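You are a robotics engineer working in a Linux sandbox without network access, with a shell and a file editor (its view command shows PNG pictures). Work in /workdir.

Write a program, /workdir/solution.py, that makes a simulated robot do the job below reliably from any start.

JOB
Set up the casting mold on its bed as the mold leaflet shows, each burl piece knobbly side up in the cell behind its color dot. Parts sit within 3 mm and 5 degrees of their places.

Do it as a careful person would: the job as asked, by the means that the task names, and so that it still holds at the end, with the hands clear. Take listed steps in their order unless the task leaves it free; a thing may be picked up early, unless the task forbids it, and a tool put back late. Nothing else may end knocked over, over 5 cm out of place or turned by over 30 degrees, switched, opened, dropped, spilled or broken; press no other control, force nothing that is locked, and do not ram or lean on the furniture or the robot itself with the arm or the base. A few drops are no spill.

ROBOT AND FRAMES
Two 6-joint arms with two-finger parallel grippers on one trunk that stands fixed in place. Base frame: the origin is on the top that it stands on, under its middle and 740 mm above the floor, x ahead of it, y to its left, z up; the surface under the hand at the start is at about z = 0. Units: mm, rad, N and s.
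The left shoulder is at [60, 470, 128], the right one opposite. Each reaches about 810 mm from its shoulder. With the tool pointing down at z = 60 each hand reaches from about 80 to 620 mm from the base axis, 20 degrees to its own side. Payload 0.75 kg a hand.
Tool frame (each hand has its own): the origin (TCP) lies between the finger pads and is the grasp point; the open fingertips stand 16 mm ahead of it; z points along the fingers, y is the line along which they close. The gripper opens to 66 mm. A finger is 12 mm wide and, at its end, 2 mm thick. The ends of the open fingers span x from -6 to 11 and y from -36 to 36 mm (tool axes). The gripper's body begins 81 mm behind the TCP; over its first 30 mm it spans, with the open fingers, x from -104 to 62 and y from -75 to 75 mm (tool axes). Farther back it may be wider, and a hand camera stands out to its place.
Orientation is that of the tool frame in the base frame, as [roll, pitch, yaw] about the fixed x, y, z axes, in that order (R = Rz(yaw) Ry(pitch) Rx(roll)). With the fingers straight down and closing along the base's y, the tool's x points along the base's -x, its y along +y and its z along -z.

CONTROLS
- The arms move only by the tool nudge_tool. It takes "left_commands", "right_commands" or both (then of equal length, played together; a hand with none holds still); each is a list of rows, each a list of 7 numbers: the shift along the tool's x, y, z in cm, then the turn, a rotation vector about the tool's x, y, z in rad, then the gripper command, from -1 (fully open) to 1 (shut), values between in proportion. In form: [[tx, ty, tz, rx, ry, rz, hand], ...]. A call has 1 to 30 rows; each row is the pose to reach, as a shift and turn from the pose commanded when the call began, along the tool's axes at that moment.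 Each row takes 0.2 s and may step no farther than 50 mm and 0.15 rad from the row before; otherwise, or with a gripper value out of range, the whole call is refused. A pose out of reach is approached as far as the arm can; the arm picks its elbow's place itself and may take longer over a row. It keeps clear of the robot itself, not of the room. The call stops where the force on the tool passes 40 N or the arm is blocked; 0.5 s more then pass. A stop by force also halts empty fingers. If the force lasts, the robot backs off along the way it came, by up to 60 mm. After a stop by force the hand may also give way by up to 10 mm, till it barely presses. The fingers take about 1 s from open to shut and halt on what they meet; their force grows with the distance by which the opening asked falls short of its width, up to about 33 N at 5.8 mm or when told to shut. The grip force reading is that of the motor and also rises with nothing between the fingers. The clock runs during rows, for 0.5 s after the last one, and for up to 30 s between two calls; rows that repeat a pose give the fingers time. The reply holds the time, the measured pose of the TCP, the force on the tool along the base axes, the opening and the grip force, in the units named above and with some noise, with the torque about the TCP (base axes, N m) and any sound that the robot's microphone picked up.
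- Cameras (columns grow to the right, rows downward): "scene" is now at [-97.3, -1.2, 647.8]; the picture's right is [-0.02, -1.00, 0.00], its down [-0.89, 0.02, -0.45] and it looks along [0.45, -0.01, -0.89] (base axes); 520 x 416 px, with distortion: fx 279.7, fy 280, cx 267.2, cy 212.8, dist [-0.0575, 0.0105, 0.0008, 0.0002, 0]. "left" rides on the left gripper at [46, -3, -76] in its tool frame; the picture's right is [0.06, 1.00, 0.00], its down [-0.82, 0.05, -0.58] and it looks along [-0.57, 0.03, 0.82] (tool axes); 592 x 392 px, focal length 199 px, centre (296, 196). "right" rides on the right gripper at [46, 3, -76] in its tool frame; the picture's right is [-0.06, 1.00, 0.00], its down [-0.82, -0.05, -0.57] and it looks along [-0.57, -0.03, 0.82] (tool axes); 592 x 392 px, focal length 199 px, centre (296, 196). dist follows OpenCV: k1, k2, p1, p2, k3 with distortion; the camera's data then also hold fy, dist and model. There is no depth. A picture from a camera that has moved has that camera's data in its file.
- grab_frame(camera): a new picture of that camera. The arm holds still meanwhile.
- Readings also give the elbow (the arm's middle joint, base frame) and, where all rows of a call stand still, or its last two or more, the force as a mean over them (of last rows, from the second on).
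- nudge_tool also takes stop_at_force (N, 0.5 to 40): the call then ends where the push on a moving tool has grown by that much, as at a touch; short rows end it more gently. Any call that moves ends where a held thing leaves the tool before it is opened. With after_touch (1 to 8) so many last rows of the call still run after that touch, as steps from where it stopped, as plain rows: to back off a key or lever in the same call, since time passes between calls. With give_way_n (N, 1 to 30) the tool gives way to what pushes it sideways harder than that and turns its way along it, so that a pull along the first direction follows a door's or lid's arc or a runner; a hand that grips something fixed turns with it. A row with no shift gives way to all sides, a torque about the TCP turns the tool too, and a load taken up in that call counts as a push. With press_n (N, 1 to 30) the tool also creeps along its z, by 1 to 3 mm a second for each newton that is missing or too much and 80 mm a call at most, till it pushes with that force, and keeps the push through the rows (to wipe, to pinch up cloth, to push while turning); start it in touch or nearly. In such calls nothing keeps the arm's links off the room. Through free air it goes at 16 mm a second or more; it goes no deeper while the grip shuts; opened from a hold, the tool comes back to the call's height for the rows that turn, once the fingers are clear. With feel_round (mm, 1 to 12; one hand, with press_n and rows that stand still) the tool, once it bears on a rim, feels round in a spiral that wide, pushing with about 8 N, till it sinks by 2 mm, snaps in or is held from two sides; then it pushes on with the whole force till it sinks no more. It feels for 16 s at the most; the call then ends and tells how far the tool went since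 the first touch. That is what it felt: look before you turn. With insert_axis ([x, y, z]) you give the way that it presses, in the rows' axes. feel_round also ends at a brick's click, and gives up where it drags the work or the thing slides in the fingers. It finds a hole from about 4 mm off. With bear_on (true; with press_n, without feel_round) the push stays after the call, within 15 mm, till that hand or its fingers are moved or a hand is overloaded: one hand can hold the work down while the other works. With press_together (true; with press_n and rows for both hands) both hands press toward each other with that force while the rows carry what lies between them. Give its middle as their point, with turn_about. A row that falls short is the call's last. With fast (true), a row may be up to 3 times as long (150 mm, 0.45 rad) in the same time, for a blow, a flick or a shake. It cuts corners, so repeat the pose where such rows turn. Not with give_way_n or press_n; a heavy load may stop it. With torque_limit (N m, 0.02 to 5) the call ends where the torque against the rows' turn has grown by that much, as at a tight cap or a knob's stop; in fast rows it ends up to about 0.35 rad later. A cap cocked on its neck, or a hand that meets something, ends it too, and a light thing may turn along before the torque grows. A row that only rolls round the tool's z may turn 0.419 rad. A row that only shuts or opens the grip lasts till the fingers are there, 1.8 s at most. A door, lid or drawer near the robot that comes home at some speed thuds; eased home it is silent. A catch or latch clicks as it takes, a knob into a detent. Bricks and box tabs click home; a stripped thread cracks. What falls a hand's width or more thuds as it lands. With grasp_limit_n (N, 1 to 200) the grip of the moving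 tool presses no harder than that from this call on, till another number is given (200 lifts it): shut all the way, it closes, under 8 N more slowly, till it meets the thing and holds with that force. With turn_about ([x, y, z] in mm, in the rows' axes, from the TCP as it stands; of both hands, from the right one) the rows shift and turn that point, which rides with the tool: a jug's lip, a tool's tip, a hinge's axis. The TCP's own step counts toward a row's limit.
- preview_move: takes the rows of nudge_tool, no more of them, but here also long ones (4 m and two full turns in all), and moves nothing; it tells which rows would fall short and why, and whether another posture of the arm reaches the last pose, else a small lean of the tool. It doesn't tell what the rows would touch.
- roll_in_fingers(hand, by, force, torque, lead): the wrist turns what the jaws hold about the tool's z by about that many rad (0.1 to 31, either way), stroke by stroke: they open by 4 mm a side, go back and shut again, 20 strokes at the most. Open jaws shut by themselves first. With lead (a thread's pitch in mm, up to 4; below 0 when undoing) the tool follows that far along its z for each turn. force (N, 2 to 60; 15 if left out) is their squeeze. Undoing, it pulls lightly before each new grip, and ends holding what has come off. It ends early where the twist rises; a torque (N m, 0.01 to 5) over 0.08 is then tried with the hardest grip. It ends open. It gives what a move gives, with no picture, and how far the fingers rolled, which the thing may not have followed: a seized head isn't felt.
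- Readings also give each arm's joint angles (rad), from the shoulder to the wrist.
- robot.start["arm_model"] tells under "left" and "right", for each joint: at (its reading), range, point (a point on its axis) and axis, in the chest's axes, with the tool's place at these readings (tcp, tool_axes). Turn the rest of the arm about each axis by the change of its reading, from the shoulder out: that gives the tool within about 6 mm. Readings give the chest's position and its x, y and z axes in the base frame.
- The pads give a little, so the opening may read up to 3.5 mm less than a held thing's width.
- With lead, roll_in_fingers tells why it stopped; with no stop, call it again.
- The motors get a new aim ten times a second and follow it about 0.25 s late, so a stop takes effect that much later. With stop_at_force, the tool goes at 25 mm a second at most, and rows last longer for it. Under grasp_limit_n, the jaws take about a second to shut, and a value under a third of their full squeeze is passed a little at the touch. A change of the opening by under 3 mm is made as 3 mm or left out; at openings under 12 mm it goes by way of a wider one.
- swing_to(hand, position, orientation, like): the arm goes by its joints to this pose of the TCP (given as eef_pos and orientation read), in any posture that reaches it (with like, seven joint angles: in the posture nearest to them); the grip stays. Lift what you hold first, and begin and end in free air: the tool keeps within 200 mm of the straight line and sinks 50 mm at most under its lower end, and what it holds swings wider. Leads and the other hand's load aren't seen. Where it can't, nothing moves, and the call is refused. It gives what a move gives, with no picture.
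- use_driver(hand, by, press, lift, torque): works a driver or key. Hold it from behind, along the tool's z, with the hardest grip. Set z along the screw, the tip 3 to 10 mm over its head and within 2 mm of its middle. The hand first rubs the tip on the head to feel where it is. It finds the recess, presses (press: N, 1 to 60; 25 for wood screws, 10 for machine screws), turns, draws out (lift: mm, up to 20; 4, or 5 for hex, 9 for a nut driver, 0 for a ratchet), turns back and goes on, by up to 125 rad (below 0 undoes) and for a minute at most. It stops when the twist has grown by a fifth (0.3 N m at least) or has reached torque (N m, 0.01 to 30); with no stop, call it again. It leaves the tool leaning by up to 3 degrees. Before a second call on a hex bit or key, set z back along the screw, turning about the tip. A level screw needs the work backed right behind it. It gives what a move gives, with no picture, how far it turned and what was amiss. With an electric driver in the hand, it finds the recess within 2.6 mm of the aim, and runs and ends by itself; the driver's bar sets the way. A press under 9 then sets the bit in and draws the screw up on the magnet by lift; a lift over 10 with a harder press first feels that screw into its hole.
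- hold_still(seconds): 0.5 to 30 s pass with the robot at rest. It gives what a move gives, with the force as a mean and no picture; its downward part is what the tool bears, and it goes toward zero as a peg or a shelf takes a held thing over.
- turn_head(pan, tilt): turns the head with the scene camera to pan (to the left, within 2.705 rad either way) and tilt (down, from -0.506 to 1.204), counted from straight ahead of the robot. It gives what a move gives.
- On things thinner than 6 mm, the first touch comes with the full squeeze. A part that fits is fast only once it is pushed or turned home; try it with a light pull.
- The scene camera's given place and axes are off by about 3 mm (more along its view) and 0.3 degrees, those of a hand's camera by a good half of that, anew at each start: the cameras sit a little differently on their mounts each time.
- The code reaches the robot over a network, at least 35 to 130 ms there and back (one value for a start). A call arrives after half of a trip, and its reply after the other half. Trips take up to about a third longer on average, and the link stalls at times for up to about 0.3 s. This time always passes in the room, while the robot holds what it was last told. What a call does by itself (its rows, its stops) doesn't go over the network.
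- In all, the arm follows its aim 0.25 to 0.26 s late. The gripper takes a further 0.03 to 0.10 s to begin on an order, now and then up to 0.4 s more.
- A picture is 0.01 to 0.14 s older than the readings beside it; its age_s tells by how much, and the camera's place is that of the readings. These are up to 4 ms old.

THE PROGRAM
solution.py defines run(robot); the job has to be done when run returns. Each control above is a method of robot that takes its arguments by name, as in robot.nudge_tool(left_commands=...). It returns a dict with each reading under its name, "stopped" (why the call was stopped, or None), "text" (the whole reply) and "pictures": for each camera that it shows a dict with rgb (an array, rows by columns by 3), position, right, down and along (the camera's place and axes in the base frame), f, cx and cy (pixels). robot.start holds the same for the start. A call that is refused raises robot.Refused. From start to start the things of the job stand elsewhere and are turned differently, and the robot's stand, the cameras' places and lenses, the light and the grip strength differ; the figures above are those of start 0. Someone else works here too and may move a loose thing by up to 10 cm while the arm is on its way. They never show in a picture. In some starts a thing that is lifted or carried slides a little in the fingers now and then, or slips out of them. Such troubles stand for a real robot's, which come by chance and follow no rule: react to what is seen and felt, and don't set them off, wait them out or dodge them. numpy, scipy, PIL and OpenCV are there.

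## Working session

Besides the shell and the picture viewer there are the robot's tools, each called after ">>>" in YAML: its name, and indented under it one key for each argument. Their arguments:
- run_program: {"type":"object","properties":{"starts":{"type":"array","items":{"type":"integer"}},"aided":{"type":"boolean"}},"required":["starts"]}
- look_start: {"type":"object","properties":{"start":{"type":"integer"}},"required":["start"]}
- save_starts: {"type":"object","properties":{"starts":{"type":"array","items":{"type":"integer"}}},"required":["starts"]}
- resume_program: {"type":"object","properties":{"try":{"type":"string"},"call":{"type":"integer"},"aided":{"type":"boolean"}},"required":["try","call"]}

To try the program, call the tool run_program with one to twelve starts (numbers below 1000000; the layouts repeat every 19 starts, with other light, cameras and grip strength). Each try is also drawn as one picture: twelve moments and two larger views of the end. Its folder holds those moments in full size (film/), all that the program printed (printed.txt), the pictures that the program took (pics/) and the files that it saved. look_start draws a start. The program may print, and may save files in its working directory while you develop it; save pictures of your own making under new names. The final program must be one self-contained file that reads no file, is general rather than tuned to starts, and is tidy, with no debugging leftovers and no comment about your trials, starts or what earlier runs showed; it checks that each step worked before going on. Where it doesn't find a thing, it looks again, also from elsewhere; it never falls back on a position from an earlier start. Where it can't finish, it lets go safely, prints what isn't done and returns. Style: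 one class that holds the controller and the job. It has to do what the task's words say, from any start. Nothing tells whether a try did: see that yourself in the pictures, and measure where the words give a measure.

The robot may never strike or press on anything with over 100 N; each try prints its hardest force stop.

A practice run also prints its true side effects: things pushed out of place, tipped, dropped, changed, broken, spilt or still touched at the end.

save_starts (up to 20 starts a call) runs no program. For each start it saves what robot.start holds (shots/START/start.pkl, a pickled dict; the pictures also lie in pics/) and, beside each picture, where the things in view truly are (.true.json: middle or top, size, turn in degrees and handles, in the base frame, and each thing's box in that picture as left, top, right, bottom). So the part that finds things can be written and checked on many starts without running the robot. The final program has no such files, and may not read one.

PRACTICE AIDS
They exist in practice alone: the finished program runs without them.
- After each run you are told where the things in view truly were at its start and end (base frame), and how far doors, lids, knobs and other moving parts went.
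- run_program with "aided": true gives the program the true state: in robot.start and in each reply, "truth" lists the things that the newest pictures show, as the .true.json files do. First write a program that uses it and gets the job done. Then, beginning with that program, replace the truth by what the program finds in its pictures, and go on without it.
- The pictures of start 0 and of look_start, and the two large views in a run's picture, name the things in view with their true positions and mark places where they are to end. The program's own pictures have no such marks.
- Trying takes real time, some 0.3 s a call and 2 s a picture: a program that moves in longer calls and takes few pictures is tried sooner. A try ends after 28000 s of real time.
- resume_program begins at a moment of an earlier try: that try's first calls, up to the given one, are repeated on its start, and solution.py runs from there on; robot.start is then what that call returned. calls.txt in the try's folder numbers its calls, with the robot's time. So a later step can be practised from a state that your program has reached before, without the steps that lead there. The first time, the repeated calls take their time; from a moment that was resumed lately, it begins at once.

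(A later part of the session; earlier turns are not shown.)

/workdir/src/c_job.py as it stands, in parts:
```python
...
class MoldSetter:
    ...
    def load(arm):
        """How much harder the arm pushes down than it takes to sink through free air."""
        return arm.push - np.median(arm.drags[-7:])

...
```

```bash
cd /workdir && sed -n 330,800p src/c_job.py
```

```text
            for lean in np.radians((0, 10, 20, 30, -12, -24)):
                for place in places:
                    tool = (shift(z=shape.size[2] - depth) @ turn(z=quarter * PI / 2)
                            @ shift(x=-place) @ turn(y=-lean) @ DOWN @ shift(z=-FINGERTIP))
                    cost = (12 if lean < 0 else 5) * abs(lean) + abs(place) / 12
                    yield Record(tool=tool, width=width, cost=cost + 3 * (width == 25),
                                 opening=min(width + 24, FULL_GAP))

    def strain(self, arm, tool):
        """The cost of working at this pose and of hovering over it."""
        cost = 0
        for each in (tool, raised(tool, 75)):
            angles = joint_angles(arm.shoulder, each)
            stretch = np.linalg.norm(wrist_of(arm.shoulder, each))
            if stretch > 588 or (angles < JOINT_LOW).any() or (angles > JOINT_HIGH).any():
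                return np.inf
            cost += max(stretch - 500, 0) ** 2 / 800 + max(280 - stretch, 0) ** 2 / 400
        return cost

    def room(self, points):
        """The least distance from these points to the camera's pole and the leaflets."""
        least = np.hypot(points[:, 0], points[:, 1]).min() - 35
        for first, last in self.leaflets:
            length = np.linalg.norm(last - first)
            along = (last - first) / length
            ahead = np.array([-along[1], along[0]]) * np.sign(-along[1])
            before = .33 * points[:, 2] - (points[:, :2] - first) @ ahead
            beside = np.abs((points[:, :2] - (first + last) / 2) @ along) - length / 2
            least = min(least, np.maximum(before, beside).min())
        return least

    def crowding(self, tool, gap, part):
        """The cost of how near the hand comes to other things at this pose."""
        points = carry(tool, hand_points(gap))
        low = points[points[:, 2] < 90]
        near = min([distances(low, body).min() for body in self.bodies() if body is not part
                    and np.linalg.norm(body.pose[:3, 3] - tool[:3, 3]) < 230] + [low[:, 2].min()])
        room = self.room(points)
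        if near < 0 or room < 8:
            return np.inf
        return 60 / (near + 2) + max(35 - room, 0) ** 2 / 30

    def options(self, part, frame, picking):
        """The cost of each arm and grasp for the part at this pose."""
        grasps = list(self.grasps(part.shape))
        costs = np.array([[self.strain(arm, frame @ grasp.tool) for grasp in grasps]
                          for arm in self.arms])
        for k in np.flatnonzero(np.isfinite(costs).any(0)):
            grasp = grasps[k]
            tool = frame @ grasp.tool if picking else raised(frame @ grasp.tool, self.drop(part))
            gap = grasp.opening if picking else grasp.width + 4
            costs[:, k] += self.crowding(tool, gap, part) + grasp.cost / 2
        return costs

    @staticmethod
    def drop(part):
        """How far above its seat a part is let go: the fingers do not fit beside a burl piece."""
        return 13 if part.shape.kind == 'burl' else 0

    @staticmethod
    def alike(shape, frame):
        """The poses of an upright shape that look the same as this one."""
        return [frame] if shape is WALL else [frame, frame @ turn(z=PI)]

    def plan(self, parts, seats):
        """The cheapest way to bring one of these parts to one of these seats, or nearer to it."""
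        picks = [(part, self.options(part, part.pose, True)) for part in parts]
        plans, puts = [], []
        for seat in seats:
            for goal in self.alike(seat.shape, seat.pose):
                put = self.options(parts[0], goal, False)
                puts.append(put)
                plans += [(pick + put, part, seat, goal) for part, pick in picks]
        if min(costs.min() for costs, *_ in plans) > 60:
            plans += self.relays(picks, np.min(puts, axis=0))
        costs, part, seat, goal = min(plans, key=lambda plan: plan[0].min())
        if not np.isfinite(costs.min()):
            raise Trouble(f'no way to bring the {part.shape.kind} to its place')
        hand, index = np.unravel_index(costs.argmin(), costs.shape)
        return Record(arm=self.arms[hand], part=part, seat=seat, goal=goal, cost=costs.min(),
                      grasp=list(self.grasps(part.shape))[index])

    def relays(self, picks, put):
        """Plans that stand a part on a free spot of the table, to be taken anew from there."""
        part, pick = min(picks, key=lambda item: item[1].min())
        plans = []
        for spot in self.free_spots(part):
            costs = pick + self.options(part, spot, False)
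            if np.isfinite(costs.min()):
                onward = (self.options(part, spot, True) + put).min()
                plans.append((costs + onward + 10, part, None, spot))
        return plans

    def free_spots(self, part, count=24):
        """Upright poses for the part on bare mat that both arms reach, well spread."""
        bare = np.linalg.norm(hue(self.scene.image) - hue(MAT), axis=2) < .2
        half = part.shape.size[:2] / 2 + 14
        patch = np.array([(x, y, 0) for x in np.linspace(-half[0], half[0], 13)
                          for y in np.linspace(-half[1], half[1], 5)])
        others = [body for body in self.bodies() if body is not part]
        spots = []
        for x, y, yaw in np.random.default_rng(0).uniform((90, -170, 0), (480, 170, 2 * PI), (900, 3)):
            spot = shift(x, y) @ turn(z=yaw)
            points = carry(spot, patch)
            if (self.room(points) > 35
                    and sample(np.float32(bare), project(self.scene, points)[0][None]).mean() > .93
                    and all(distances(points + (0, 0, 10), body).min() > 0 for body in others)):
                spots.append((np.hypot(x - 60, 470 + abs(y)), spot))
        return [spot for _, spot in sorted(spots, key=lambda item: item[0])[:count]]

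    # -------------------------------------------------------------- handling

    def viewpoint(self, arm, x, y, z, yaw, lean):
        """A pose over the bed, on the arm's side of it, drawn back till the arm has room."""
        side = np.sign(arm.shoulder[1])
        tool = (pose(self.bed.pose[:3, 3] + (x, side * y, z)) @ turn(z=side * np.radians(yaw))
                @ turn(y=-np.radians(lean)) @ DOWN)
        for _ in range(40):
            if self.room(carry(tool, hand_points(FULL_GAP))) < 35 and tool[0, 3] > 150:
                tool = shift(x=-6) @ tool
            elif np.linalg.norm(wrist_of(arm.shoulder, tool)) > 555:
                tool = shift(y=6 * side) @ tool
        return tool

    def learn_arm(self, arm):
        """Calibrate an arm on views of the bed from several poses."""
        views = [(-30, 120, 200, 0, 0), (0, 110, 130, -70, 15), (-50, 40, 130, 0, 0),
                 (-30, 70, 150, 50, 0), (-60, 20, 170, 0, 15)]
        self.set_gap(arm, FULL_GAP)
        for first in range(3):
            arm.errors, arm.spread = np.zeros(len(ARM_SIGMAS)), np.diag(ARM_SIGMAS ** 2)
            shares = []
            for spot in np.roll(views, first, axis=0):
                self.travel(arm, self.viewpoint(arm, *spot), within=15)
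                shares.append(self.look(arm).agreement)
            if sorted(shares)[1] > .55:
                return
        raise Trouble(f'the {arm.name} camera does not see the bed')

    def inspect(self, plan):
        """Hover over the plan's part and measure it."""
        self.travel(plan.arm, raised(plan.part.pose @ plan.grasp.tool, 55), within=5)
        self.set_gap(plan.arm, FULL_GAP)
        if not self.identify(self.look(plan.arm), plan.part):
            raise Trouble(f'the {plan.part.shape.kind} is not where it was seen')

    def take(self, arm, part, grasp):
        """Lower the fingers round the part, shut them and lift it."""
        above = part.shape.size[2] - carry(grasp.tool, (0, 0, FINGERTIP))[2] + 10
        self.travel(arm, raised(part.pose @ grasp.tool, above + 8))
        self.set_gap(arm, FULL_GAP)
        if not self.identify(self.look(arm), part):
            raise Trouble(f'the {part.shape.kind} has moved')
        self.set_gap(arm, grasp.opening)
        goal = part.pose @ grasp.tool
        self.reach(arm, raised(goal, above + 4), within=2.5)
        if not self.descend(arm, np.eye(4), goal, 0, stride=4):
            raise Trouble(f'the fingers met something at the {part.shape.kind}')
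        hold = inverse(arm.tool) @ part.pose
        self.set_gap(arm, 0)
        if abs(arm.gap + 1 - grasp.width) > 4:
            raise Trouble(f'the fingers missed the {part.shape.kind}')
        # The pads centre and square the part; it keeps its place in their plane.
        planned = inverse(grasp.tool)
        slip = offset(hold, planned) * (1, 0, 1, 0, 1, 0)
        arm.held, arm.hold, arm.width = part, motion(slip, planned[:3, 3]) @ planned, arm.gap
        self.go(arm, raised(arm.tool, 14), stride=4)
        self.rise(arm)

    def let_go(self, arm, margin):
        """Open the fingers a little and draw them up."""
        arm.held = None
        self.set_gap(arm, min(arm.gap + margin, FULL_GAP))
        self.go(arm, raised(arm.tool, 30), stride=6)

    def steer(self, arm, hold, goal, sink):
        """One step of a frame that rides on the tool: sideways toward the goal, and down."""
        now = arm.tool @ hold
        error = offset(goal, now)
        step = .7 * error * (np.abs(error) > (.3, .3, 0, .008, .008, .003))
        step[2] = -sink
        self.creep(arm, step, pivot=now[:3, 3])

    @staticmethod
    def load(arm):
        """How much harder the arm pushes down than it takes to sink through free air."""
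        return arm.push - np.median(arm.drags[-7:])

    def descend(self, arm, hold, goal, height, stride=2):
        """Steer a frame on the tool down to a height over the goal. False if it meets something."""
        for _ in range(50):
            left = offset(arm.tool @ hold, goal)[2] - height
            if left < .6:
                return True
            if self.load(arm) > PRESS:
                break
            before = arm.tool[2, 3]
            self.steer(arm, hold, goal, min(left, stride))
            if before - arm.tool[2, 3] > .6 * stride:
                arm.drags.append(arm.push)
        return False

    def settle(self, arm, force):
        """Lower the held part the last bit, till it bears on something with this force."""
        for _ in range(14):
            if self.load(arm) < force:
                self.creep(arm, (0, 0, -1, 0, 0, 0))

    def aim(self, seat, goal):
        """Where a part has to go, given where the walls stand in their grooves."""
        if seat.shape is WALL:
            return goal @ shift(y=-.5)
        walls = [wall.part.pose for wall in self.seats[:2]]
        x = carry(inverse(self.bed.pose), goal[:3, 3])[0]
        near, far = carry(walls[0], (x, 0, 44)), carry(walls[1], (-x, 0, 44))
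        across = carry(inverse(goal), far)[:2] - carry(inverse(goal), near)[:2]
        middle = np.r_[(near + far)[:2] / 2, goal[2, 3]]
        return pose(middle, goal[:3, :3]) @ turn(z=np.arctan(across[1] / across[0]))

    def measure_walls(self, view):
        for seat in self.seats[:2]:
            if seat.part:
                prior = spread((.3, .3, .15, .004, .001, .002), seat.pose)
                fit = self.fit_part(view, seat.part, seat.part.pose, prior)
                if fit.matched > 40 and fit.share > .5:
                    seat.part.pose = fit.pose

    def sight(self, arm):
        """Measure the held part and the walls in one picture."""
        view = self.look(arm)
        self.measure_walls(view)
        return self.measure_held(arm, view) and view.agreement

    def tap_along(self, arm, edge, rim, slide, beyond):
        """Tap a leaning part along the rim that it bears on, till it is in line or sinks.

        Friction holds it while it bears, and also while it is pushed against a side. So it is
        moved between taps, and along each axis only as far as needed.
        """
        def error():
            return offset(np.eye(4), inverse(rim) @ arm.tool @ edge)

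        def in_base(twist):
            return np.kron(np.eye(2), rim[:3, :3]) @ twist
        first, asked = error()[:2], np.zeros(2)
        for _ in range(14):
            self.settle(arm, TOUCH)
            way = error()
            spare = asked - (first - way[:2])
            due = (way[:2] * slide + beyond > .2) & (spare * slide < 5)
            if way[2] > 3 or not (due * slide).any():
                break
            step = np.where(slide, due * slide, .6 * way[:2] * (np.abs(spare) < 3))
            asked += step
            lift = np.array([0, 0, self.load(arm) / 3 + .4, 0, 0, 0])
            self.creep(arm, lift, in_base(np.r_[step, 0, 0, 0, .6 * way[5]]), -.7 * lift,
                       pivot=rim[:3, 3])
        self.creep(arm, in_base(np.r_[np.clip(spare, -1.5, 1.5) - spare, 0, 0, 0, 0]))

    def feel_in(self, arm, seat, nominal, beyond):
        """Lean the held part so that a lower edge dips into its seat; line it up and right it."""
        leg = YOKE_LEG if seat.shape is YOKE else 0
        slide = (seat.slide @ nominal[:3, :2]).round()
        lean = np.array([-LEAN * slide[1], 2 * slide[0] / seat.shape.size[0], 0])

        def edge():
            return arm.hold @ shift(z=leg)

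        def rim():
            return raised(self.aim(seat, nominal), seat.depth + leg)

        def entry():
            return rim() @ shift(*-1.8 * slide) @ turn(*lean)
        self.travel(arm, raised(entry(), leg + 30) @ inverse(edge()))
        self.sight(arm)
        self.reach(arm, raised(entry(), leg + 20) @ inverse(edge()), within=2.5)
        self.descend(arm, edge(), entry(), leg + 11)
        if not self.sight(arm) or not self.descend(arm, edge(), entry(), 1.5, stride=1.5):
            return False
        self.tap_along(arm, edge(), rim(), slide, beyond)
        for share in (.6, .3, 0, 0):
            self.steer(arm, edge(), rim() @ shift(*.3 * slide) @ turn(*share * lean),
                       np.clip((PRESS - self.load(arm)) / 3, 0, 1.8))
        if offset(rim(), arm.tool @ edge())[2] < 3.5:
            self.settle(arm, PRESS)
        return offset(rim(), arm.tool @ edge())[2] > 3

    def insert(self, arm, seat, nominal):
        """Bring the held part into its seat."""
        part = arm.held
        for beyond in (0, .4, 0, .8, -.3, .4, 1.2, 0):
            if self.feel_in(arm, seat, nominal, beyond):
                goal = self.aim(seat, nominal)
                self.descend(arm, arm.hold, goal, 2, stride=3)
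                self.settle(arm, 2 * TOUCH)
                self.sight(arm)
                error = offset(part.pose, goal)
                if error[2] < 2 and np.hypot(*error[3:5]) < .03:
                    return
            self.go(arm, raised(arm.tool, nominal[2, 3] + seat.depth + 40 - part.pose[2, 3]), stride=5)
        raise Trouble(f'the {seat.name} does not go in')

    def drop_in(self, arm, seat, nominal):
        """Lower a burl piece into its cell as far as the fingers fit."""
        self.travel(arm, raised(nominal, seat.depth + 22) @ inverse(arm.hold))
        self.sight(arm)
        goal = self.aim(seat, nominal)
        self.reach(arm, raised(goal, seat.depth + 14) @ inverse(arm.hold), within=2.5)
        self.descend(arm, arm.hold, goal, seat.depth + 7)
        self.sight(arm)
        self.descend(arm, arm.hold, goal, self.drop(arm.held))
        if arm.held.pose[2, 3] > goal[2, 3] + seat.depth - 15:
            raise Trouble(f'the {seat.name} does not go in')

    def stand_down(self, arm, spot):
        """Set the held part on the table."""
        self.travel(arm, raised(spot, 30) @ inverse(arm.hold))
        self.measure_held(arm, self.look(arm))
        self.reach(arm, raised(spot, 15) @ inverse(arm.hold), within=2.5)
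        self.descend(arm, arm.hold, spot, 3, stride=3)
        self.settle(arm, TOUCH)

    def is_seated(self, view, part, seat, goal):
        """Measure a part in its seat."""
        fit = self.fit_part(view, part, goal, spread((1.5, 1.5, 3, .03, .02, .02), goal))
        part.pose = fit.pose
        error = offset(fit.pose, goal)
        return fit.share > .3 and np.linalg.norm(error[:3]) < 2.5 and np.linalg.norm(error[3:]) < .07

    def transfer(self, parts, seats):
        plan = self.plan(parts, seats)
        self.inspect(plan)
        plan = self.plan([plan.part], seats)
        arm, part, seat = plan.arm, plan.part, plan.seat
        self.take(arm, part, plan.grasp)
        if not seat:
            self.stand_down(arm, plan.goal)
        elif part.shape.kind == 'burl':
            self.drop_in(arm, seat, plan.goal)
        else:
            self.insert(arm, seat, plan.goal)
        self.let_go(arm, 7 if part.shape is YOKE or part.shape.kind == 'burl' else 14)
        self.go(arm, raised(arm.tool, 15))
        self.set_gap(arm, FULL_GAP)
        view = self.look(arm)
        if seat:
            if not self.is_seated(view, part, seat, plan.goal):
                raise Trouble(f'the {seat.name} is not in its seat')
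            seat.part, part.seat = part, seat

    def recover(self):
        for arm in self.arms:
            arm.held = None
            self.set_gap(arm, FULL_GAP)
        self.survey()

    def run(self):
        self.survey()
        for arm in self.arms[::-1]:
            self.learn_arm(arm)
        troubles = 0
        while troubles < 2:
            empty = [seat for seat in self.seats if seat.part is None]
            if not empty:
                break
            seats = [seat for seat in empty if seat.shape is empty[0].shape]
            parts = [part for part in self.parts if part.shape is empty[0].shape
                     and part.seat is None and part.pose is not None]
            try:
                if not parts:
                    raise Trouble(f'no {empty[0].shape.kind} is in sight')
                self.transfer(parts, seats)
            except Trouble as trouble:
                print('Trouble:', trouble)
                troubles += 1
                self.recover()
        for arm in self.arms:
            self.park(arm)


def run(robot):
    MoldSetter(robot).run()
```

```bash
cd /workdir && cat sumry.sh seg.sh edit.py zoom.py; ls runs; ./sumry.sh 015 200 | cut -c1-170
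```

```text
#!/bin/bash
# usage: sumry.sh run_dir [n]
grep -E "plan|FEEL|TAP|RECOVER|TEXT|SEATED" runs/$1/dbg.txt | cut -c1-${3:-150} | head -${2:-70}
#!/bin/bash
# usage: seg.sh run_dir first last
awk -v a=$2 -v b=$3 '{n=substr($1,2)+0} n>=a && n<=b' runs/$1/dbg.txt | cut -c1-${4:-130} | head -90
import re
class Src:
    def __init__(s, path): s.path = path; s.t = open(path).read()
    def method(s, name, new):
        m = re.search(r'(    @staticmethod\n)?    def %s\(.*?(?=\n    (@staticmethod|def |# -----)|\n\ndef run)' % name, s.t, re.S)
        assert m, name
        body = new.strip('\n')
        s.t = s.t[:m.start()] + (body + '\n' if body else '') + s.t[m.end() + (0 if body else 1):]
    def func(s, name, new):
        m = re.search(r'^def %s\(.*?(?=\n\n\n|\Z)' % name, s.t, re.S | re.M)
        assert m, name
        s.t = s.t[:m.start()] + new.strip('\n') + s.t[m.end():]
    def sub(s, old, new):
        assert s.t.count(old) == 1, (s.t.count(old), old)
        s.t = s.t.replace(old, new)
    def save(s): open(s.path, 'w').write(s.t)
"""zoom.py run out x0 x1 y0 y1 scale call [call...] : raw crops of hand pictures from log.pkl"""
import sys, pickle, numpy as np, cv2
run, out = sys.argv[1:3]; x0,x1,y0,y1 = map(int, sys.argv[3:7]); k=float(sys.argv[7])
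start, log = pickle.load(open(f'runs/{run}/log.pkl','rb'))
ims=[]
for n in map(int, sys.argv[8:]):
    name,kw,r = log[n-1]; im = r['pictures'][kw['camera']]['rgb'][y0:y1,x0:x1,::-1]
    im=cv2.resize(np.ascontiguousarray(im),None,fx=k,fy=k,interpolation=cv2.INTER_CUBIC); cv2.putText(im,str(n),(3,14),0,.5,(0,255,255)); ims.append(im)
cv2.imwrite(out, np.hstack(ims))
002_start7
003_start0
004_start0
005_start0
005_start4
005_start7
006_start0
007_start0
008_start0
009_start0
010_start1
010_start4
011_start0
012_start4
013_start4
014_start4
015_start4grep: runs/015/dbg.txt: No such file or directory
```

```bash
cd /workdir && ./sumry.sh 015_start4 200 | cut -c1-170; ls runs/015_start4 runs/015_start4/film | head -40
```

```text
[35 55s] plan wall [252. 211.] left near wall cost 8 lean 10 w 12.0 0.1s
[38 60s] plan wall [252. 211.] left near wall cost 8 lean 10 w 12.0 0.1s
[88 142s]   TAP 13 calls -2.4 2.4 6.8 9.5 0.9 -0.2 => 0.7 1.1 0.9 9.6 0.9 0.1
[92 150s] FEEL near wall 0 True
[99 157s] SEATED near wall True 153/166 [-0.06 -0.33  0.48  0.16  0.23 -0.01]
[99 157s] plan wall [134.  67.] left far wall cost 10 lean 30 w 12.0 0.1s
[103 162s] plan wall [133.  68.] left far wall cost 19 lean 10 w 12.0 0.1s
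[148 236s]   TAP 11 calls 1.2 1.7 7.4 9.4 -0.8 -0.2 => 0.4 1.4 2.5 9.5 -0.7 -0.2
[152 243s] FEEL far wall 0 True
[158 249s] SEATED far wall True 142/150 [ 0.02 -0.24  0.86 -0.27 -0.36 -0.04]
[158 249s] plan divider [ 103. -192.] right divider 4 cost 8 lean 0 w 8.0 0.1s
[163 259s] plan divider [ 102. -193.] right divider 4 cost 8 lean 0 w 8.0 0.1s
[192 298s] FEEL divider 4 0 False
[202 310s] FEEL divider 4 0.4 False
[212 321s] FEEL divider 4 0 False
[230 346s] FEEL divider 4 0.8 False
[256 386s]   TAP 12 calls -0.1 -1.5 41.5 -9.9 0.0 0.2 => 0.5 1.1 35.5 -9.8 0.0 0.2
[260 395s] FEEL divider 4 -0.3 True
[279 421s] SEATED divider 4 True 83/96 [-0.14 -0.62 -0.1   0.33  0.4  -0.04]
[279 421s] plan divider [ 100. -148.] right divider 3 cost 8 lean 0 w 8.0 0.1s
[284 431s] plan divider [ 101. -151.] right divider 3 cost 8 lean 0 w 8.0 0.1s
[302 460s] RECOVER Trouble('the fingers missed the divider')
[307 473s] plan divider [ 101. -153.] right divider 3 cost 7 lean 0 w 8.0 0.1s
[310 482s] plan divider [ 101. -153.] right divider 3 cost 7 lean 0 w 8.0 0.1s
[349 541s] FEEL divider 3 0 False
[369 569s] FEEL divider 3 0.4 False
[394 608s]   TAP 13 calls -0.6 -3.1 42.1 -10.2 0.5 -0.0 => -0.3 0.7 34.7 -9.7 0.2 -0.2
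[398 616s] FEEL divider 3 0 True
[417 643s] SEATED divider 3 True 85/96 [-0.16 -0.92  0.42  0.47  0.47 -0.09]
[417 643s] plan divider [ 97. -65.] right divider 2 cost 19 lean -24 w 8.0 0.1s
[421 647s] plan divider [ 95. -67.] right divider 2 cost 21 lean -24 w 8.0 0.1s
[467 716s]   TAP 12 calls 0.9 -0.8 41.9 -9.7 -0.3 0.3 => -0.4 -1.0 32.7 -10.0 -0.0 0.1
[471 724s] FEEL divider 2 0 True
[492 754s] SEATED divider 2 True 85/94 [-0.03  0.66  1.75 -0.37  0.09  0.19]
[492 754s] plan divider [  94. -104.] right divider 1 cost 21 lean -24 w 8.0 0.0s
[497 762s] plan divider [  85. -113.] right divider 1 cost 22 lean -24 w 8.0 0.0s
[545 834s]   TAP 13 calls 0.8 -2.2 41.1 -9.8 0.0 0.1 => -0.3 -1.3 32.0 -9.8 0.2 0.1
[549 842s] FEEL divider 1 0 True
[596 920s]   TAP 12 calls 0.7 -1.4 41.8 -9.9 0.1 0.2 => 3.2 -1.0 39.3 -10.4 0.2 0.1
[600 928s] FEEL divider 1 0.4 True
[622 960s] SEATED divider 1 True 83/96 [-0.18  1.09  1.02 -0.64  0.13  0.42]
[622 960s] plan burl [ 393. -271.] right blue burl piece cost 34 lean 10 w 58.0 0.1s
[627 972s] plan burl [ 395. -273.] right blue burl piece cost 34 lean 10 w 58.0 0.1s
[680 1051s] SEATED blue burl piece False 14/51 [-0.75 -0.79  1.53  0.18  0.51  0.9 ]
[680 1051s] RECOVER Trouble('the blue burl piece is not in its seat')
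runs/015_start4:
calls.txt
dbg
dbg.txt
film
film.png
log.pkl
pics
printed.txt
solution.py

runs/015_start4/film:
00_0s.png
01_39s.png
02_92s.png
03_132s.png
04_191s.png
05_265s.png
06_404s.png
07_553s.png
08_682s.png
09_799s.png
10_984s.png
11_1056s.png
```

```bash
cd /workdir && ./seg.sh 015_start4 163 232 | cut -c1-140; echo ......; ./seg.sh 015_start4 528 566
```

```text
[163 259s]   cal right True 117/168 [ 1.47 -1.48 -1.01 -0.1   0.03 -0.14]
[163 259s]   ident divider True ['177/187'] [-1.1  -0.27  0.04 -0.12  0.17 -0.65] z 5.0 up [ 0.17  0.12 57.3 ]
[163 259s] plan divider [ 102. -193.] right divider 4 cost 8 lean 0 w 8.0 0.1s
[165 261s]   cal right True 98/156 [ 0.46  0.36 -0.19  0.01  0.   -0.02]
[165 261s]   ident divider True ['103/112'] [-0.59  0.22  0.14  0.03 -0.16  0.13] z 5.2 up [ 0.01  0.09 57.3 ]
[167 263s]    descend (0,) {'stride': 4}
[168 265s]     creep -0.9 0.2 -4.0 0.0 0.0 0.2 -> 0.6 0.2 33.9 -0.1 -0.2 0.1 load 0.8
[169 266s]     creep -0.4 0.0 -4.0 0.0 0.0 0.0 -> 0.1 -1.0 29.6 -0.2 -0.1 0.1 load 1.9
[170 268s]     creep 0.0 0.7 -4.0 0.0 0.0 0.0 -> 0.2 -0.0 26.1 -0.1 -0.1 0.1 load 0.6
[171 269s]     creep 0.0 0.0 -4.0 0.0 0.0 0.0 -> 0.3 0.6 21.4 -0.1 -0.2 0.2 load 1.7
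[172 271s]     creep -0.2 -0.4 -4.0 0.0 0.0 -0.2 -> 0.2 -0.7 17.9 -0.1 -0.2 0.2 load 0.8
[173 272s]     creep 0.0 0.5 -4.0 0.0 0.0 -0.1 -> 0.2 0.0 14.5 -0.1 -0.2 0.2 load -0.5
[174 274s]     creep 0.0 0.0 -4.0 0.0 0.0 -0.1 -> 0.1 -0.1 9.7 -0.4 -0.1 -0.2 load 0.2
[175 276s]     creep 0.0 0.0 -4.0 0.0 0.0 0.2 -> 0.6 0.6 6.2 -0.2 -0.1 -0.1 load -0.8
[176 277s]     creep -0.4 -0.5 -4.0 0.0 0.0 0.0 -> 0.3 0.1 2.0 -0.2 -0.1 -0.2 load 0.1
[177 279s]     creep -0.2 0.0 -2.0 0.0 0.0 0.0 -> 0.2 -0.5 0.1 -0.2 -0.1 -0.2 load -0.4
[183 286s]   cal right True 309/386 [-0.25 -0.16  0.13  0.06  0.03 -0.03]
[183 286s]   held ['24/39', '9/11'] change [-0.36  0.   -1.16 -0.   -0.23  0.  ] 
[184 288s]    descend (11,) {}
[185 289s]     creep 0.7 0.5 -2.0 0.0 0.0 0.0 -> -1.0 -2.4 56.5 -9.8 -0.1 -0.1 load -3.7
[186 291s]     creep 0.7 0.4 -2.0 0.0 0.0 0.0 -> 0.2 -2.3 56.5 -9.7 -0.1 -0.2 load -3.8
[187 292s]     creep 0.0 0.4 -2.0 0.0 0.0 0.1 -> 0.8 -1.4 56.3 -9.4 -0.2 -0.2 load -3.1
[188 294s]     creep -0.5 -0.3 -2.0 0.0 0.0 0.1 -> 0.6 -1.5 54.4 -9.4 -0.2 -0.2 load -2.8
[189 295s]     creep -0.4 -0.2 -2.0 0.0 0.0 0.1 -> 0.7 -1.1 54.3 -9.3 -0.2 0.1 load -4.0
[190 297s]     creep -0.5 -0.5 -2.0 -0.3 0.0 0.0 -> 0.2 -1.9 52.5 -9.4 -0.2 0.1 load -2.5
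[191 298s]     creep 0.0 0.0 -1.2 0.0 0.0 0.0 -> 0.3 -2.1 50.9 -9.4 -0.2 0.0 load -1.7
[192 298s]   cal right True 384/444 [-0.2   0.02 -0.36 -0.04  0.   -0.02]
[192 298s]   held ['2/35', '8/29'] change [0. 0. 0. 0. 0. 0.] 
[192 298s] FEEL divider 4 0 False
[196 302s]   cal right True 455/518 [ 0.08 -0.05  0.03  0.01 -0.03  0.  ]
[196 302s]   held ['18/33', '19/33'] change [ 0.27 -0.   -0.55  0.    0.11  0.  ] 
[197 303s]    descend (11,) {}
[198 305s]     creep 0.4 -0.3 -2.0 0.0 0.0 0.0 -> -0.5 -1.8 57.6 -9.7 0.1 -0.0 load 0.0
[199 306s]     creep 0.3 0.0 -2.0 0.0 0.0 0.0 -> -0.5 -1.8 56.0 -9.7 0.0 0.1 load 0.0
[200 308s]     creep 0.3 0.0 -2.0 0.0 0.0 0.0 -> -0.4 -2.5 52.5 -9.9 0.1 0.1 load -1.0
[201 310s]     creep 0.3 0.5 -1.2 0.0 0.0 0.0 -> -0.5 -2.4 51.2 -9.9 0.1 0.1 load 0.1
[202 310s]   cal right True 397/448 [-0.15  0.12  0.09  0.03 -0.02  0.03]
[202 310s]   held ['1/36', '8/30'] change [0. 0. 0. 0. 0. 0.] 
[202 310s] FEEL divider 4 0.4 False
[205 312s]   cal right True 351/405 [ 0.04 -0.11  0.12  0.    0.    0.03]
[205 312s]   held ['13/24', '13/24'] change [-0.15  0.   -0.04  0.   -0.09 -0.  ] 
[206 314s]    descend (11,) {}
[207 315s]     creep -0.3 0.7 -2.0 0.0 0.0 0.0 -> 0.5 -2.9 60.6 -9.8 -0.3 -0.0 load -0.2
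[208 317s]     creep -0.3 0.8 -2.0 0.0 0.0 0.0 -> 0.8 -2.4 59.1 -9.8 -0.3 -0.0 load 0.2
[209 318s]     creep -0.5 0.4 -2.0 0.0 0.0 0.0 -> 1.0 -1.8 56.8 -9.8 -0.3 -0.1 load 0.8
[210 320s]     creep -0.7 0.0 -2.0 0.0 0.0 0.0 -> 0.9 -1.2 55.9 -9.6 -0.4 -0.2 load 2.4
[211 321s]     creep -0.7 -0.4 -2.0 0.0 0.0 0.1 -> -0.2 -2.8 49.4 -9.7 -0.3 -0.1 load 0.0
[212 321s]   cal right True 401/447 [ 0.13 -0.09 -0.18 -0.02  0.   -0.  ]
[212 321s]   held ['0/35', '6/30'] change [0. 0. 0. 0. 0. 0.] 
[212 321s] FEEL divider 4 0 False
[216 325s]   cal right True 326/370 [-0.16  0.17  0.14  0.02 -0.   -0.03]
[216 325s]   held ['17/29', '0/0'] change [-0.    0.   -0.02 -0.   -0.04 -0.  ] 
[217 326s]    descend (11,) {}
[218 328s]     creep -0.5 1.3 -2.0 0.0 0.0 0.0 -> 0.2 -3.4 56.8 -10.2 0.0 -0.0 load 0.1
[219 330s]     creep 0.0 1.1 -2.0 0.3 0.0 0.0 -> -0.5 -2.7 54.0 -10.5 -0.0 -0.0 load -1.0
[220 331s]     creep 0.4 0.6 -2.0 0.5 0.0 0.0 -> 0.2 -0.4 51.6 -9.7 -0.2 0.1 load 0.3
[221 331s]   cal right True 402/453 [-0.11  0.   -0.14 -0.02  0.03 -0.03]
[221 331s]   held ['2/34', '9/27'] change [-1.91 -0.   -4.94 -0.   -3.8   0.  ] 
[221 331s]    descend (1.5,) {'stride': 1.5}
[222 334s]     creep -1.6 -1.6 -1.5 0.0 2.8 -0.6 -> -0.6 -1.7 54.9 -9.5 -1.3 0.0 load -1.8
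[223 335s]     creep 0.4 0.0 -1.5 0.0 0.9 0.0 -> -0.8 -1.9 53.2 -9.8 -0.3 0.3 load -3.4
[224 337s]     creep 0.6 0.0 -1.5 0.0 0.0 -0.3 -> -0.6 -1.9 51.8 -9.8 0.0 0.0 load -3.0
[225 338s]     creep 0.4 0.0 -1.5 0.0 0.0 0.0 -> -0.1 -1.9 51.4 -9.8 0.0 0.0 load -1.5
[226 340s]     creep 0.0 0.0 -1.5 0.0 0.0 0.0 -> 1.1 -1.1 49.3 -9.6 0.0 -0.1 load -0.5
[227 341s]     creep -0.7 -0.5 -1.5 0.0 0.0 0.0 -> 0.8 -0.4 48.2 -9.5 -0.1 -0.0 load 1.0
[228 343s]     creep -0.6 -1.0 -1.5 0.0 0.0 0.0 -> 0.7 -0.5 46.9 -9.4 -0.1 -0.2 load 6.4
[229 344s]     creep -0.5 -0.9 -1.5 0.0 0.0 0.1 -> -0.1 -1.0 44.9 -9.4 -0.1 -0.1 load 5.6
[230 346s]     creep 0.0 -0.6 -1.5 0.0 0.0 0.0 -> 0.1 -1.1 44.5 -9.2 -0.2 -0.1 load 7.9
[230 346s] FEEL divider 4 0.8 False
......
[528 807s]     creep 0.3 0.0 -1.5 0.0 0.0 0.0 -> 0.4 -2.5 45.0 -9.7 0.2 0.2 load 0.6
[529 808s]     creep 0.3 -0.5 -1.5 0.0 0.0 -0.1 -> 0.7 -1.8 42.9 -9.7 0.2 0.3 load 0.4
[530 810s]     creep 0.5 0.0 -1.1 0.0 0.0 -0.2 -> 0.2 -1.6 42.8 -9.7 0.3 -0.2 load -0.7
[531 812s]     creep 0.0 0.0 -1.0 0.0 0.0 0.2 -> 0.0 -1.5 42.6 -9.8 0.3 -0.3 load 0.2
[532 813s]     creep 0.0 0.0 -0.8 0.0 0.0 0.2 -> 0.8 -2.2 41.1 -9.8 0.0 0.1 load 1.4
[533 815s]     creep 0.0 0.0 -1.0 0.0 0.0 0.0 -> 0.8 -1.5 40.0 -9.7 0.0 0.2 load 0.3
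[534 816s]     creep 0.0 0.0 -1.0 0.0 0.0 0.0 -> 1.1 -1.1 38.3 -9.7 0.0 0.2 load 1.0
[535 818s]     creep 0.0 0.0 -1.0 0.0 0.0 0.0 -> 1.0 -1.6 38.3 -9.8 0.0 0.3 load 2.4
[536 820s]     creep 0.0 0.0 -1.0 0.0 0.0 0.0 -> 0.8 -1.5 38.0 -9.9 0.0 0.4 load 0.8
[537 821s]     creep 0.0 0.0 -1.0 0.0 0.0 0.0 -> 0.5 -1.3 36.9 -9.8 -0.1 0.2 load 1.1
[538 823s]     creep 0.0 0.0 -1.0 0.0 0.0 0.0 -> 0.3 -1.8 36.6 -10.0 -0.1 0.1 load 1.0
[539 824s]     creep 0.0 0.0 -1.0 0.0 0.0 0.0 -> 0.4 -1.9 36.5 -10.0 -0.1 0.0 load 2.5
[540 826s]     creep 0.0 0.0 -1.0 0.0 0.0 0.0 -> -0.2 -1.5 34.5 -9.9 0.1 0.1 load -0.2
[541 827s]     creep 0.0 0.0 -1.0 0.0 0.0 0.0 -> -0.1 -1.5 34.2 -9.9 0.1 0.0 load 1.1
[542 829s]     creep 0.0 0.0 -1.0 0.0 0.0 0.0 -> -0.3 -1.6 33.4 -9.9 0.1 0.1 load 1.2
[543 830s]     creep 0.0 0.0 -1.0 0.0 0.0 0.0 -> -0.3 -1.5 32.8 -9.8 0.1 0.1 load 1.6
[544 832s]     creep 0.0 0.0 -1.0 0.0 0.0 0.0 -> -0.3 -1.3 32.1 -9.8 0.2 0.1 load 2.9
[545 834s]     creep 0.0 0.0 0.0 0.0 0.0 0.0 -> -0.3 -1.3 32.0 -9.8 0.2 0.1 load 2.6
[545 834s]   TAP 13 calls 0.8 -2.2 41.1 -9.8 0.0 0.1 => -0.3 -1.3 32.0 -9.8 0.2 0.1
[546 836s]     creep -0.3 -1.1 -1.5 -2.8 0.0 0.0 -> -0.2 -1.0 30.6 -8.1 0.4 -0.1 load 1.2
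[547 838s]     creep 0.0 -0.9 -1.8 -3.6 0.0 0.0 -> 0.2 -0.5 28.4 -4.1 0.2 -0.1 load -1.2
[548 840s]     creep 0.0 -0.6 -1.8 -2.9 0.0 0.0 -> 1.0 0.4 25.5 -0.9 0.2 0.0 load -1.4
[549 842s]     creep 0.7 0.0 -1.8 -0.6 0.0 0.0 -> 1.1 0.2 23.4 -0.6 0.3 0.1 load -1.3
[549 842s] FEEL divider 1 0 True
[549 842s]    descend (2,) {'stride': 3}
[550 844s]     creep 0.8 0.0 -3.0 -0.4 0.0 0.0 -> 1.0 0.5 21.1 -0.1 0.2 0.0 load -1.4
[551 845s]     creep 0.7 0.4 -3.0 0.0 0.0 0.0 -> 0.4 0.3 18.0 0.1 0.1 0.1 load 0.1
[552 847s]     creep 0.3 0.0 -3.0 0.0 0.0 0.0 -> -0.3 0.2 14.7 0.2 0.1 0.1 load 0.7
[553 848s]     creep -0.2 0.0 -3.0 0.0 0.0 0.0 -> -0.6 -0.1 13.1 0.2 0.1 0.1 load 0.9
[554 850s]     creep -0.4 0.0 -3.0 0.0 0.0 0.0 -> -0.9 -0.1 10.3 0.2 0.1 0.1 load 1.2
[555 851s]     creep -0.7 0.0 -3.0 0.0 0.0 0.0 -> -0.8 0.3 6.4 0.2 0.1 -0.1 load 0.9
[556 853s]     creep -0.6 0.2 -3.0 0.0 0.0 0.0 -> -0.7 -0.2 4.1 0.2 0.2 -0.2 load 0.4
[557 854s]     creep -0.5 0.0 -2.1 0.0 0.0 0.1 -> -1.4 -0.5 1.5 0.2 0.3 0.1 load 0.1
[558 856s]     creep 0.0 0.0 -1.0 0.0 0.0 0.0 -> -0.7 0.2 -0.8 0.3 0.3 0.1 load -0.2
[559 858s]     creep 0.0 0.0 -1.0 0.0 0.0 0.0 -> -0.4 0.2 -1.1 0.3 0.3 0.2 load -0.6
[560 859s]     creep 0.0 0.0 -1.0 0.0 0.0 0.0 -> -0.5 0.2 -1.8 0.2 0.4 0.2 load 1.2
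[561 861s]     creep 0.0 0.0 -1.0 0.0 0.0 0.0 -> -0.5 0.1 -1.8 0.2 0.4 0.2 load 3.3
[562 862s]     creep 0.0 0.0 -1.0 0.0 0.0 0.0 -> -0.6 -0.1 -1.9 0.2 0.5 0.3 load 3.6
[563 864s]     creep 0.0 0.0 -1.0 0.0 0.0 0.0 -> -0.6 -0.2 -1.9 0.2 0.5 0.3 load 4.1
[564 865s]     creep 0.0 0.0 -1.0 0.0 0.0 0.0 -> -0.7 -0.4 -2.0 0.2 0.5 0.5 load 3.9
[565 867s]     creep 0.0 0.0 -1.0 0.0 0.0 0.0 -> -1.1 -0.8 -1.9 0.0 0.6 0.5 load 5.1
[566 867s]   cal right True 364/489 [ 0.49  0.87 -0.28 -0.14 -0.03 -0.08]
[566 867s]   held ['13/28', '21/24'] change [-0.84 -0.   -2.66 -0.   -2.34  0.  ] 
```

View /workdir/runs/015_start4/film.png

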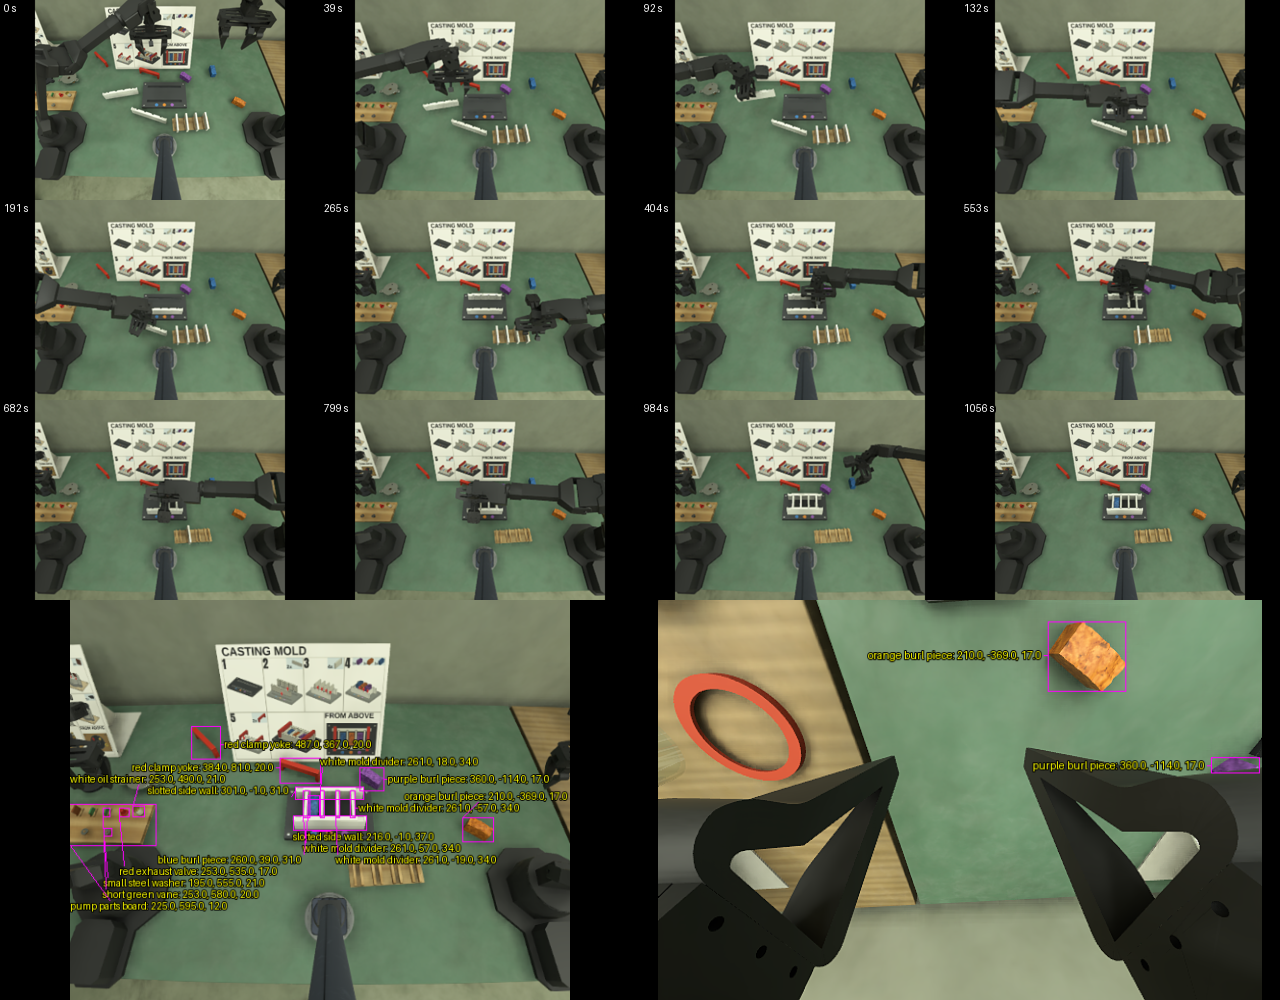

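```bash
cd /workdir && python zoom.py 015_start4 tmp/z1.png 216 376 0 392 2 165 183 192 566 && grep -n "held" runs/015_start4/dbg.txt | cut -c1-120 | head -60
```

```text
30:[61 96s]   held ['118/124', '119/124'] change [-0.89  0.42  0.13  0.01 -0.16  0.03] 
37:[67 104s]   held ['117/122', '117/122'] change [-0.   -0.03  0.02  0.01  0.02  0.03] 
69:[94 152s]   held ['110/119', '110/119'] change [ 0.04 -0.12  0.03  0.03  0.13  0.19] 
90:[126 202s]   held ['74/89', '74/89'] change [-0.31 -0.09  0.22  0.03 -0.24  0.22] 
96:[131 207s]   held ['77/82', '77/82'] change [-0.02  0.02  0.05  0.01 -0.04  0.04] 
123:[153 243s]   held ['74/81', '74/80'] change [ 0.12  0.21 -0.26  0.    0.15 -0.05] 
144:[183 286s]   held ['24/39', '9/11'] change [-0.36  0.   -1.16 -0.   -0.23  0.  ] 
154:[192 298s]   held ['2/35', '8/29'] change [0. 0. 0. 0. 0. 0.] 
157:[196 302s]   held ['18/33', '19/33'] change [ 0.27 -0.   -0.55  0.    0.11  0.  ] 
164:[202 310s]   held ['1/36', '8/30'] change [0. 0. 0. 0. 0. 0.] 
167:[205 312s]   held ['13/24', '13/24'] change [-0.15  0.   -0.04  0.   -0.09 -0.  ] 
175:[212 321s]   held ['0/35', '6/30'] change [0. 0. 0. 0. 0. 0.] 
178:[216 325s]   held ['17/29', '0/0'] change [-0.    0.   -0.02 -0.   -0.04 -0.  ] 
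184:[221 331s]   held ['2/34', '9/27'] change [-1.91 -0.   -4.94 -0.   -3.8   0.  ] 
197:[233 349s]   held ['7/34', '7/39'] change [0. 0. 0. 0. 0. 0.] 
204:[240 357s]   held ['0/35', '14/35'] change [ 0.61 -0.    3.81 -0.    1.72  0.  ] 
243:[274 415s]   held ['14/14', '14/14'] change [-0.03  0.   -0.    0.    0.   -0.01] 
283:[333 518s]   held ['23/26', '24/26'] change [-0.21  0.   -1.17  0.   -0.58 -0.  ] 
290:[339 525s]   held ['15/37', '23/32'] change [ 1.01 -0.   -7.93 -0.   -0.69  0.01] 
304:[352 544s]   held ['13/25', '23/25'] change [-0.7  -0.    4.95 -0.   -0.27  0.  ] 
315:[362 558s]   held ['13/34', '21/30'] change [-1.55 -0.   -5.9  -0.   -3.49  0.01] 
326:[372 572s]   held ['20/35', '18/37'] change [ 0.12 -0.    0.84 -0.    0.51  0.01] 
334:[379 581s]   held ['12/34', '26/34'] change [ 0.81 -0.    7.69 -0.    2.9   0.  ] 
372:[412 637s]   held ['14/14', '14/14'] change [ 0.33  0.    0.04  0.   -0.04 -0.  ] 
393:[442 678s]   held ['14/28', '17/28'] change [ 0. -0.  0. -0.  0.  0.] 
401:[449 687s]   held ['14/28', '14/28'] change [ 0.01  0.    0.    0.    0.   -0.  ] 
444:[487 747s]   held ['21/24', '22/24'] change [-0.29 -0.   -1.14  0.   -0.16 -0.01] 
465:[519 794s]   held ['14/28', '14/28'] change [ 0.12 -0.    0.02  0.    0.   -0.  ] 
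471:[524 800s]   held ['14/28', '14/28'] change [ 0. -0.  0.  0.  0. -0.] 
518:[566 867s]   held ['13/28', '21/24'] change [-0.84 -0.   -2.66 -0.   -2.34  0.  ] 
520:[569 872s]   held ['14/28', '14/28'] change [ 0.16 -0.    0.03 -0.    0.01  0.  ] 
527:[576 881s]   held ['14/28', '14/28'] change [ 0.02 -0.    0.   -0.    0.    0.  ] 
573:[617 953s]   held ['13/14', '13/14'] change [ 0.14  0.    0.03 -0.    0.01  0.01] 
590:[646 1002s]   held ['33/108', '37/113'] change [ 0.    0.33  0.1  -0.02  0.09 -0.06] 
596:[651 1008s]   held ['24/109', '29/113'] change [0. 0. 0. 0. 0. 0.] 
```

View /workdir/tmp/z1.png

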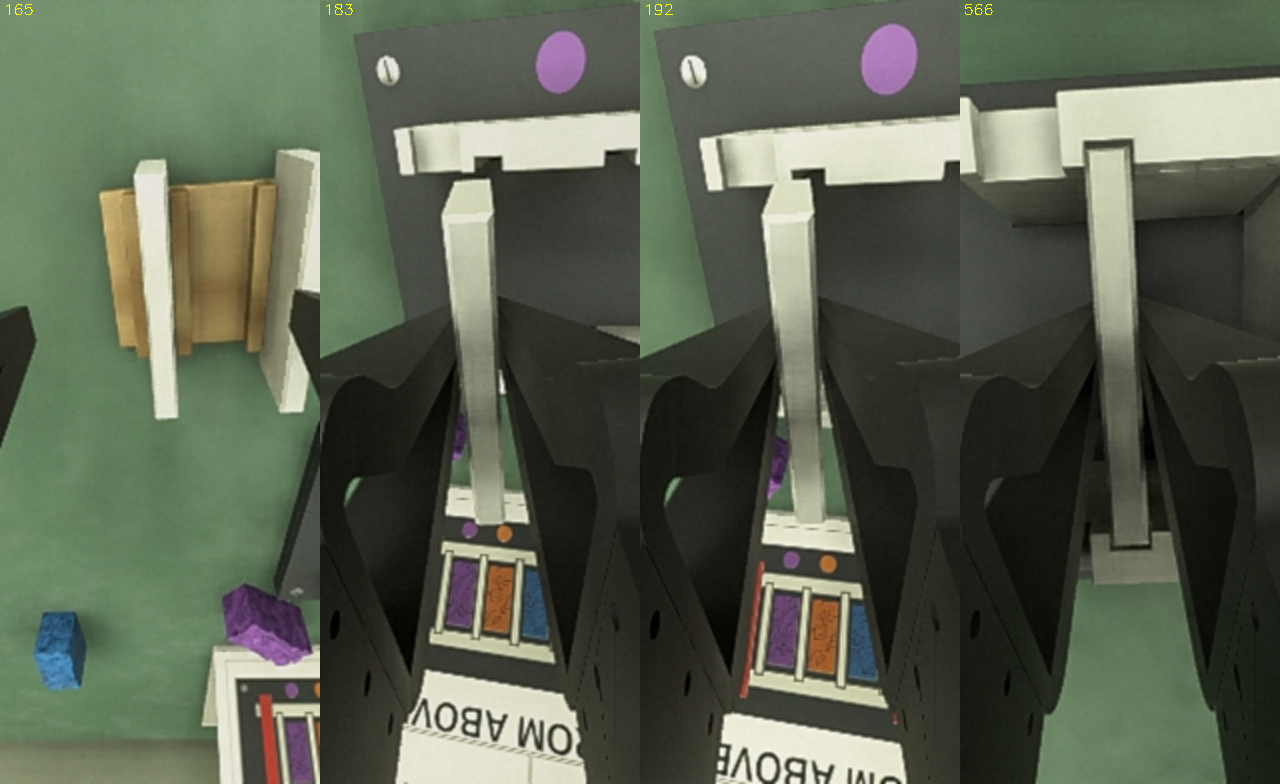

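```bash
cd /workdir && python zoom.py 015_start4 tmp/z1.png 262 332 60 300 3.3 183 333 442 524 617 && cat > t22.py <<'E'
import pickle, numpy as np
start, log = pickle.load(open('runs/015_start4/log.pkl','rb'))
np.set_printoptions(linewidth=250)
for n in (183,192,274,333,442,524,566):
    im = log[n-1][2]['pictures']['right']['rgb'].astype(float).mean(2)
    print(n, im[164:169,272:312].mean(0).round().astype(int))
E
python t22.py
```

```text
183 [ 52  53  52  48  44  40  37  40  40  40  45  77  89 104 149 148 145 143 141 142 143 142 142 142 140 140 139 137 138 139  92  63  63  35  30  33  33  35  37  38]
192 [ 55  57  56  51  47  42  39  40  41  40  47  79  95 102 158 157 155 153 152 152 153 152 151 152 150 149 147 145 145 146 107  68  65  39  32  35  36  37  38  40]
274 [ 44  43  42  41  39  36  34  34  33  29  32  65  98 102 140 142 139 135 134 134 134 134 134 134 134 134 133 131 132 131 104  68  66  42  29  32  33  33  35  37]
333 [ 58  58  54  50  44  40  39  38  39  38  46  83  92 102 138 138 136 136 134 134 135 135 135 134 135 135 135 132 134 134  98  68  68  37  28  30  31  31  33  36]
442 [ 64  64  62  56  50  41  35  34  33  33  30  40  79  91 129 168 166 167 171 170 171 170 169 168 168 167 166 167 173 172 115  57  50  33  31  33  34  35  40  41]
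524 [ 58  58  58  53  46  38  33  32  31  31  26  47  99 105 155 170 166 168 171 171 171 170 169 169 171 169 169 173 181 181 124  73  70  37  29  32  34  35  37  38]
566 [ 46  46  44  41  38  35  31  31  30  30  26  41  89  95 117 140 138 140 143 140 142 141 143 144 144 144 142 143 148 148 112  65  60  39  27  29  30  31  33  34]
```

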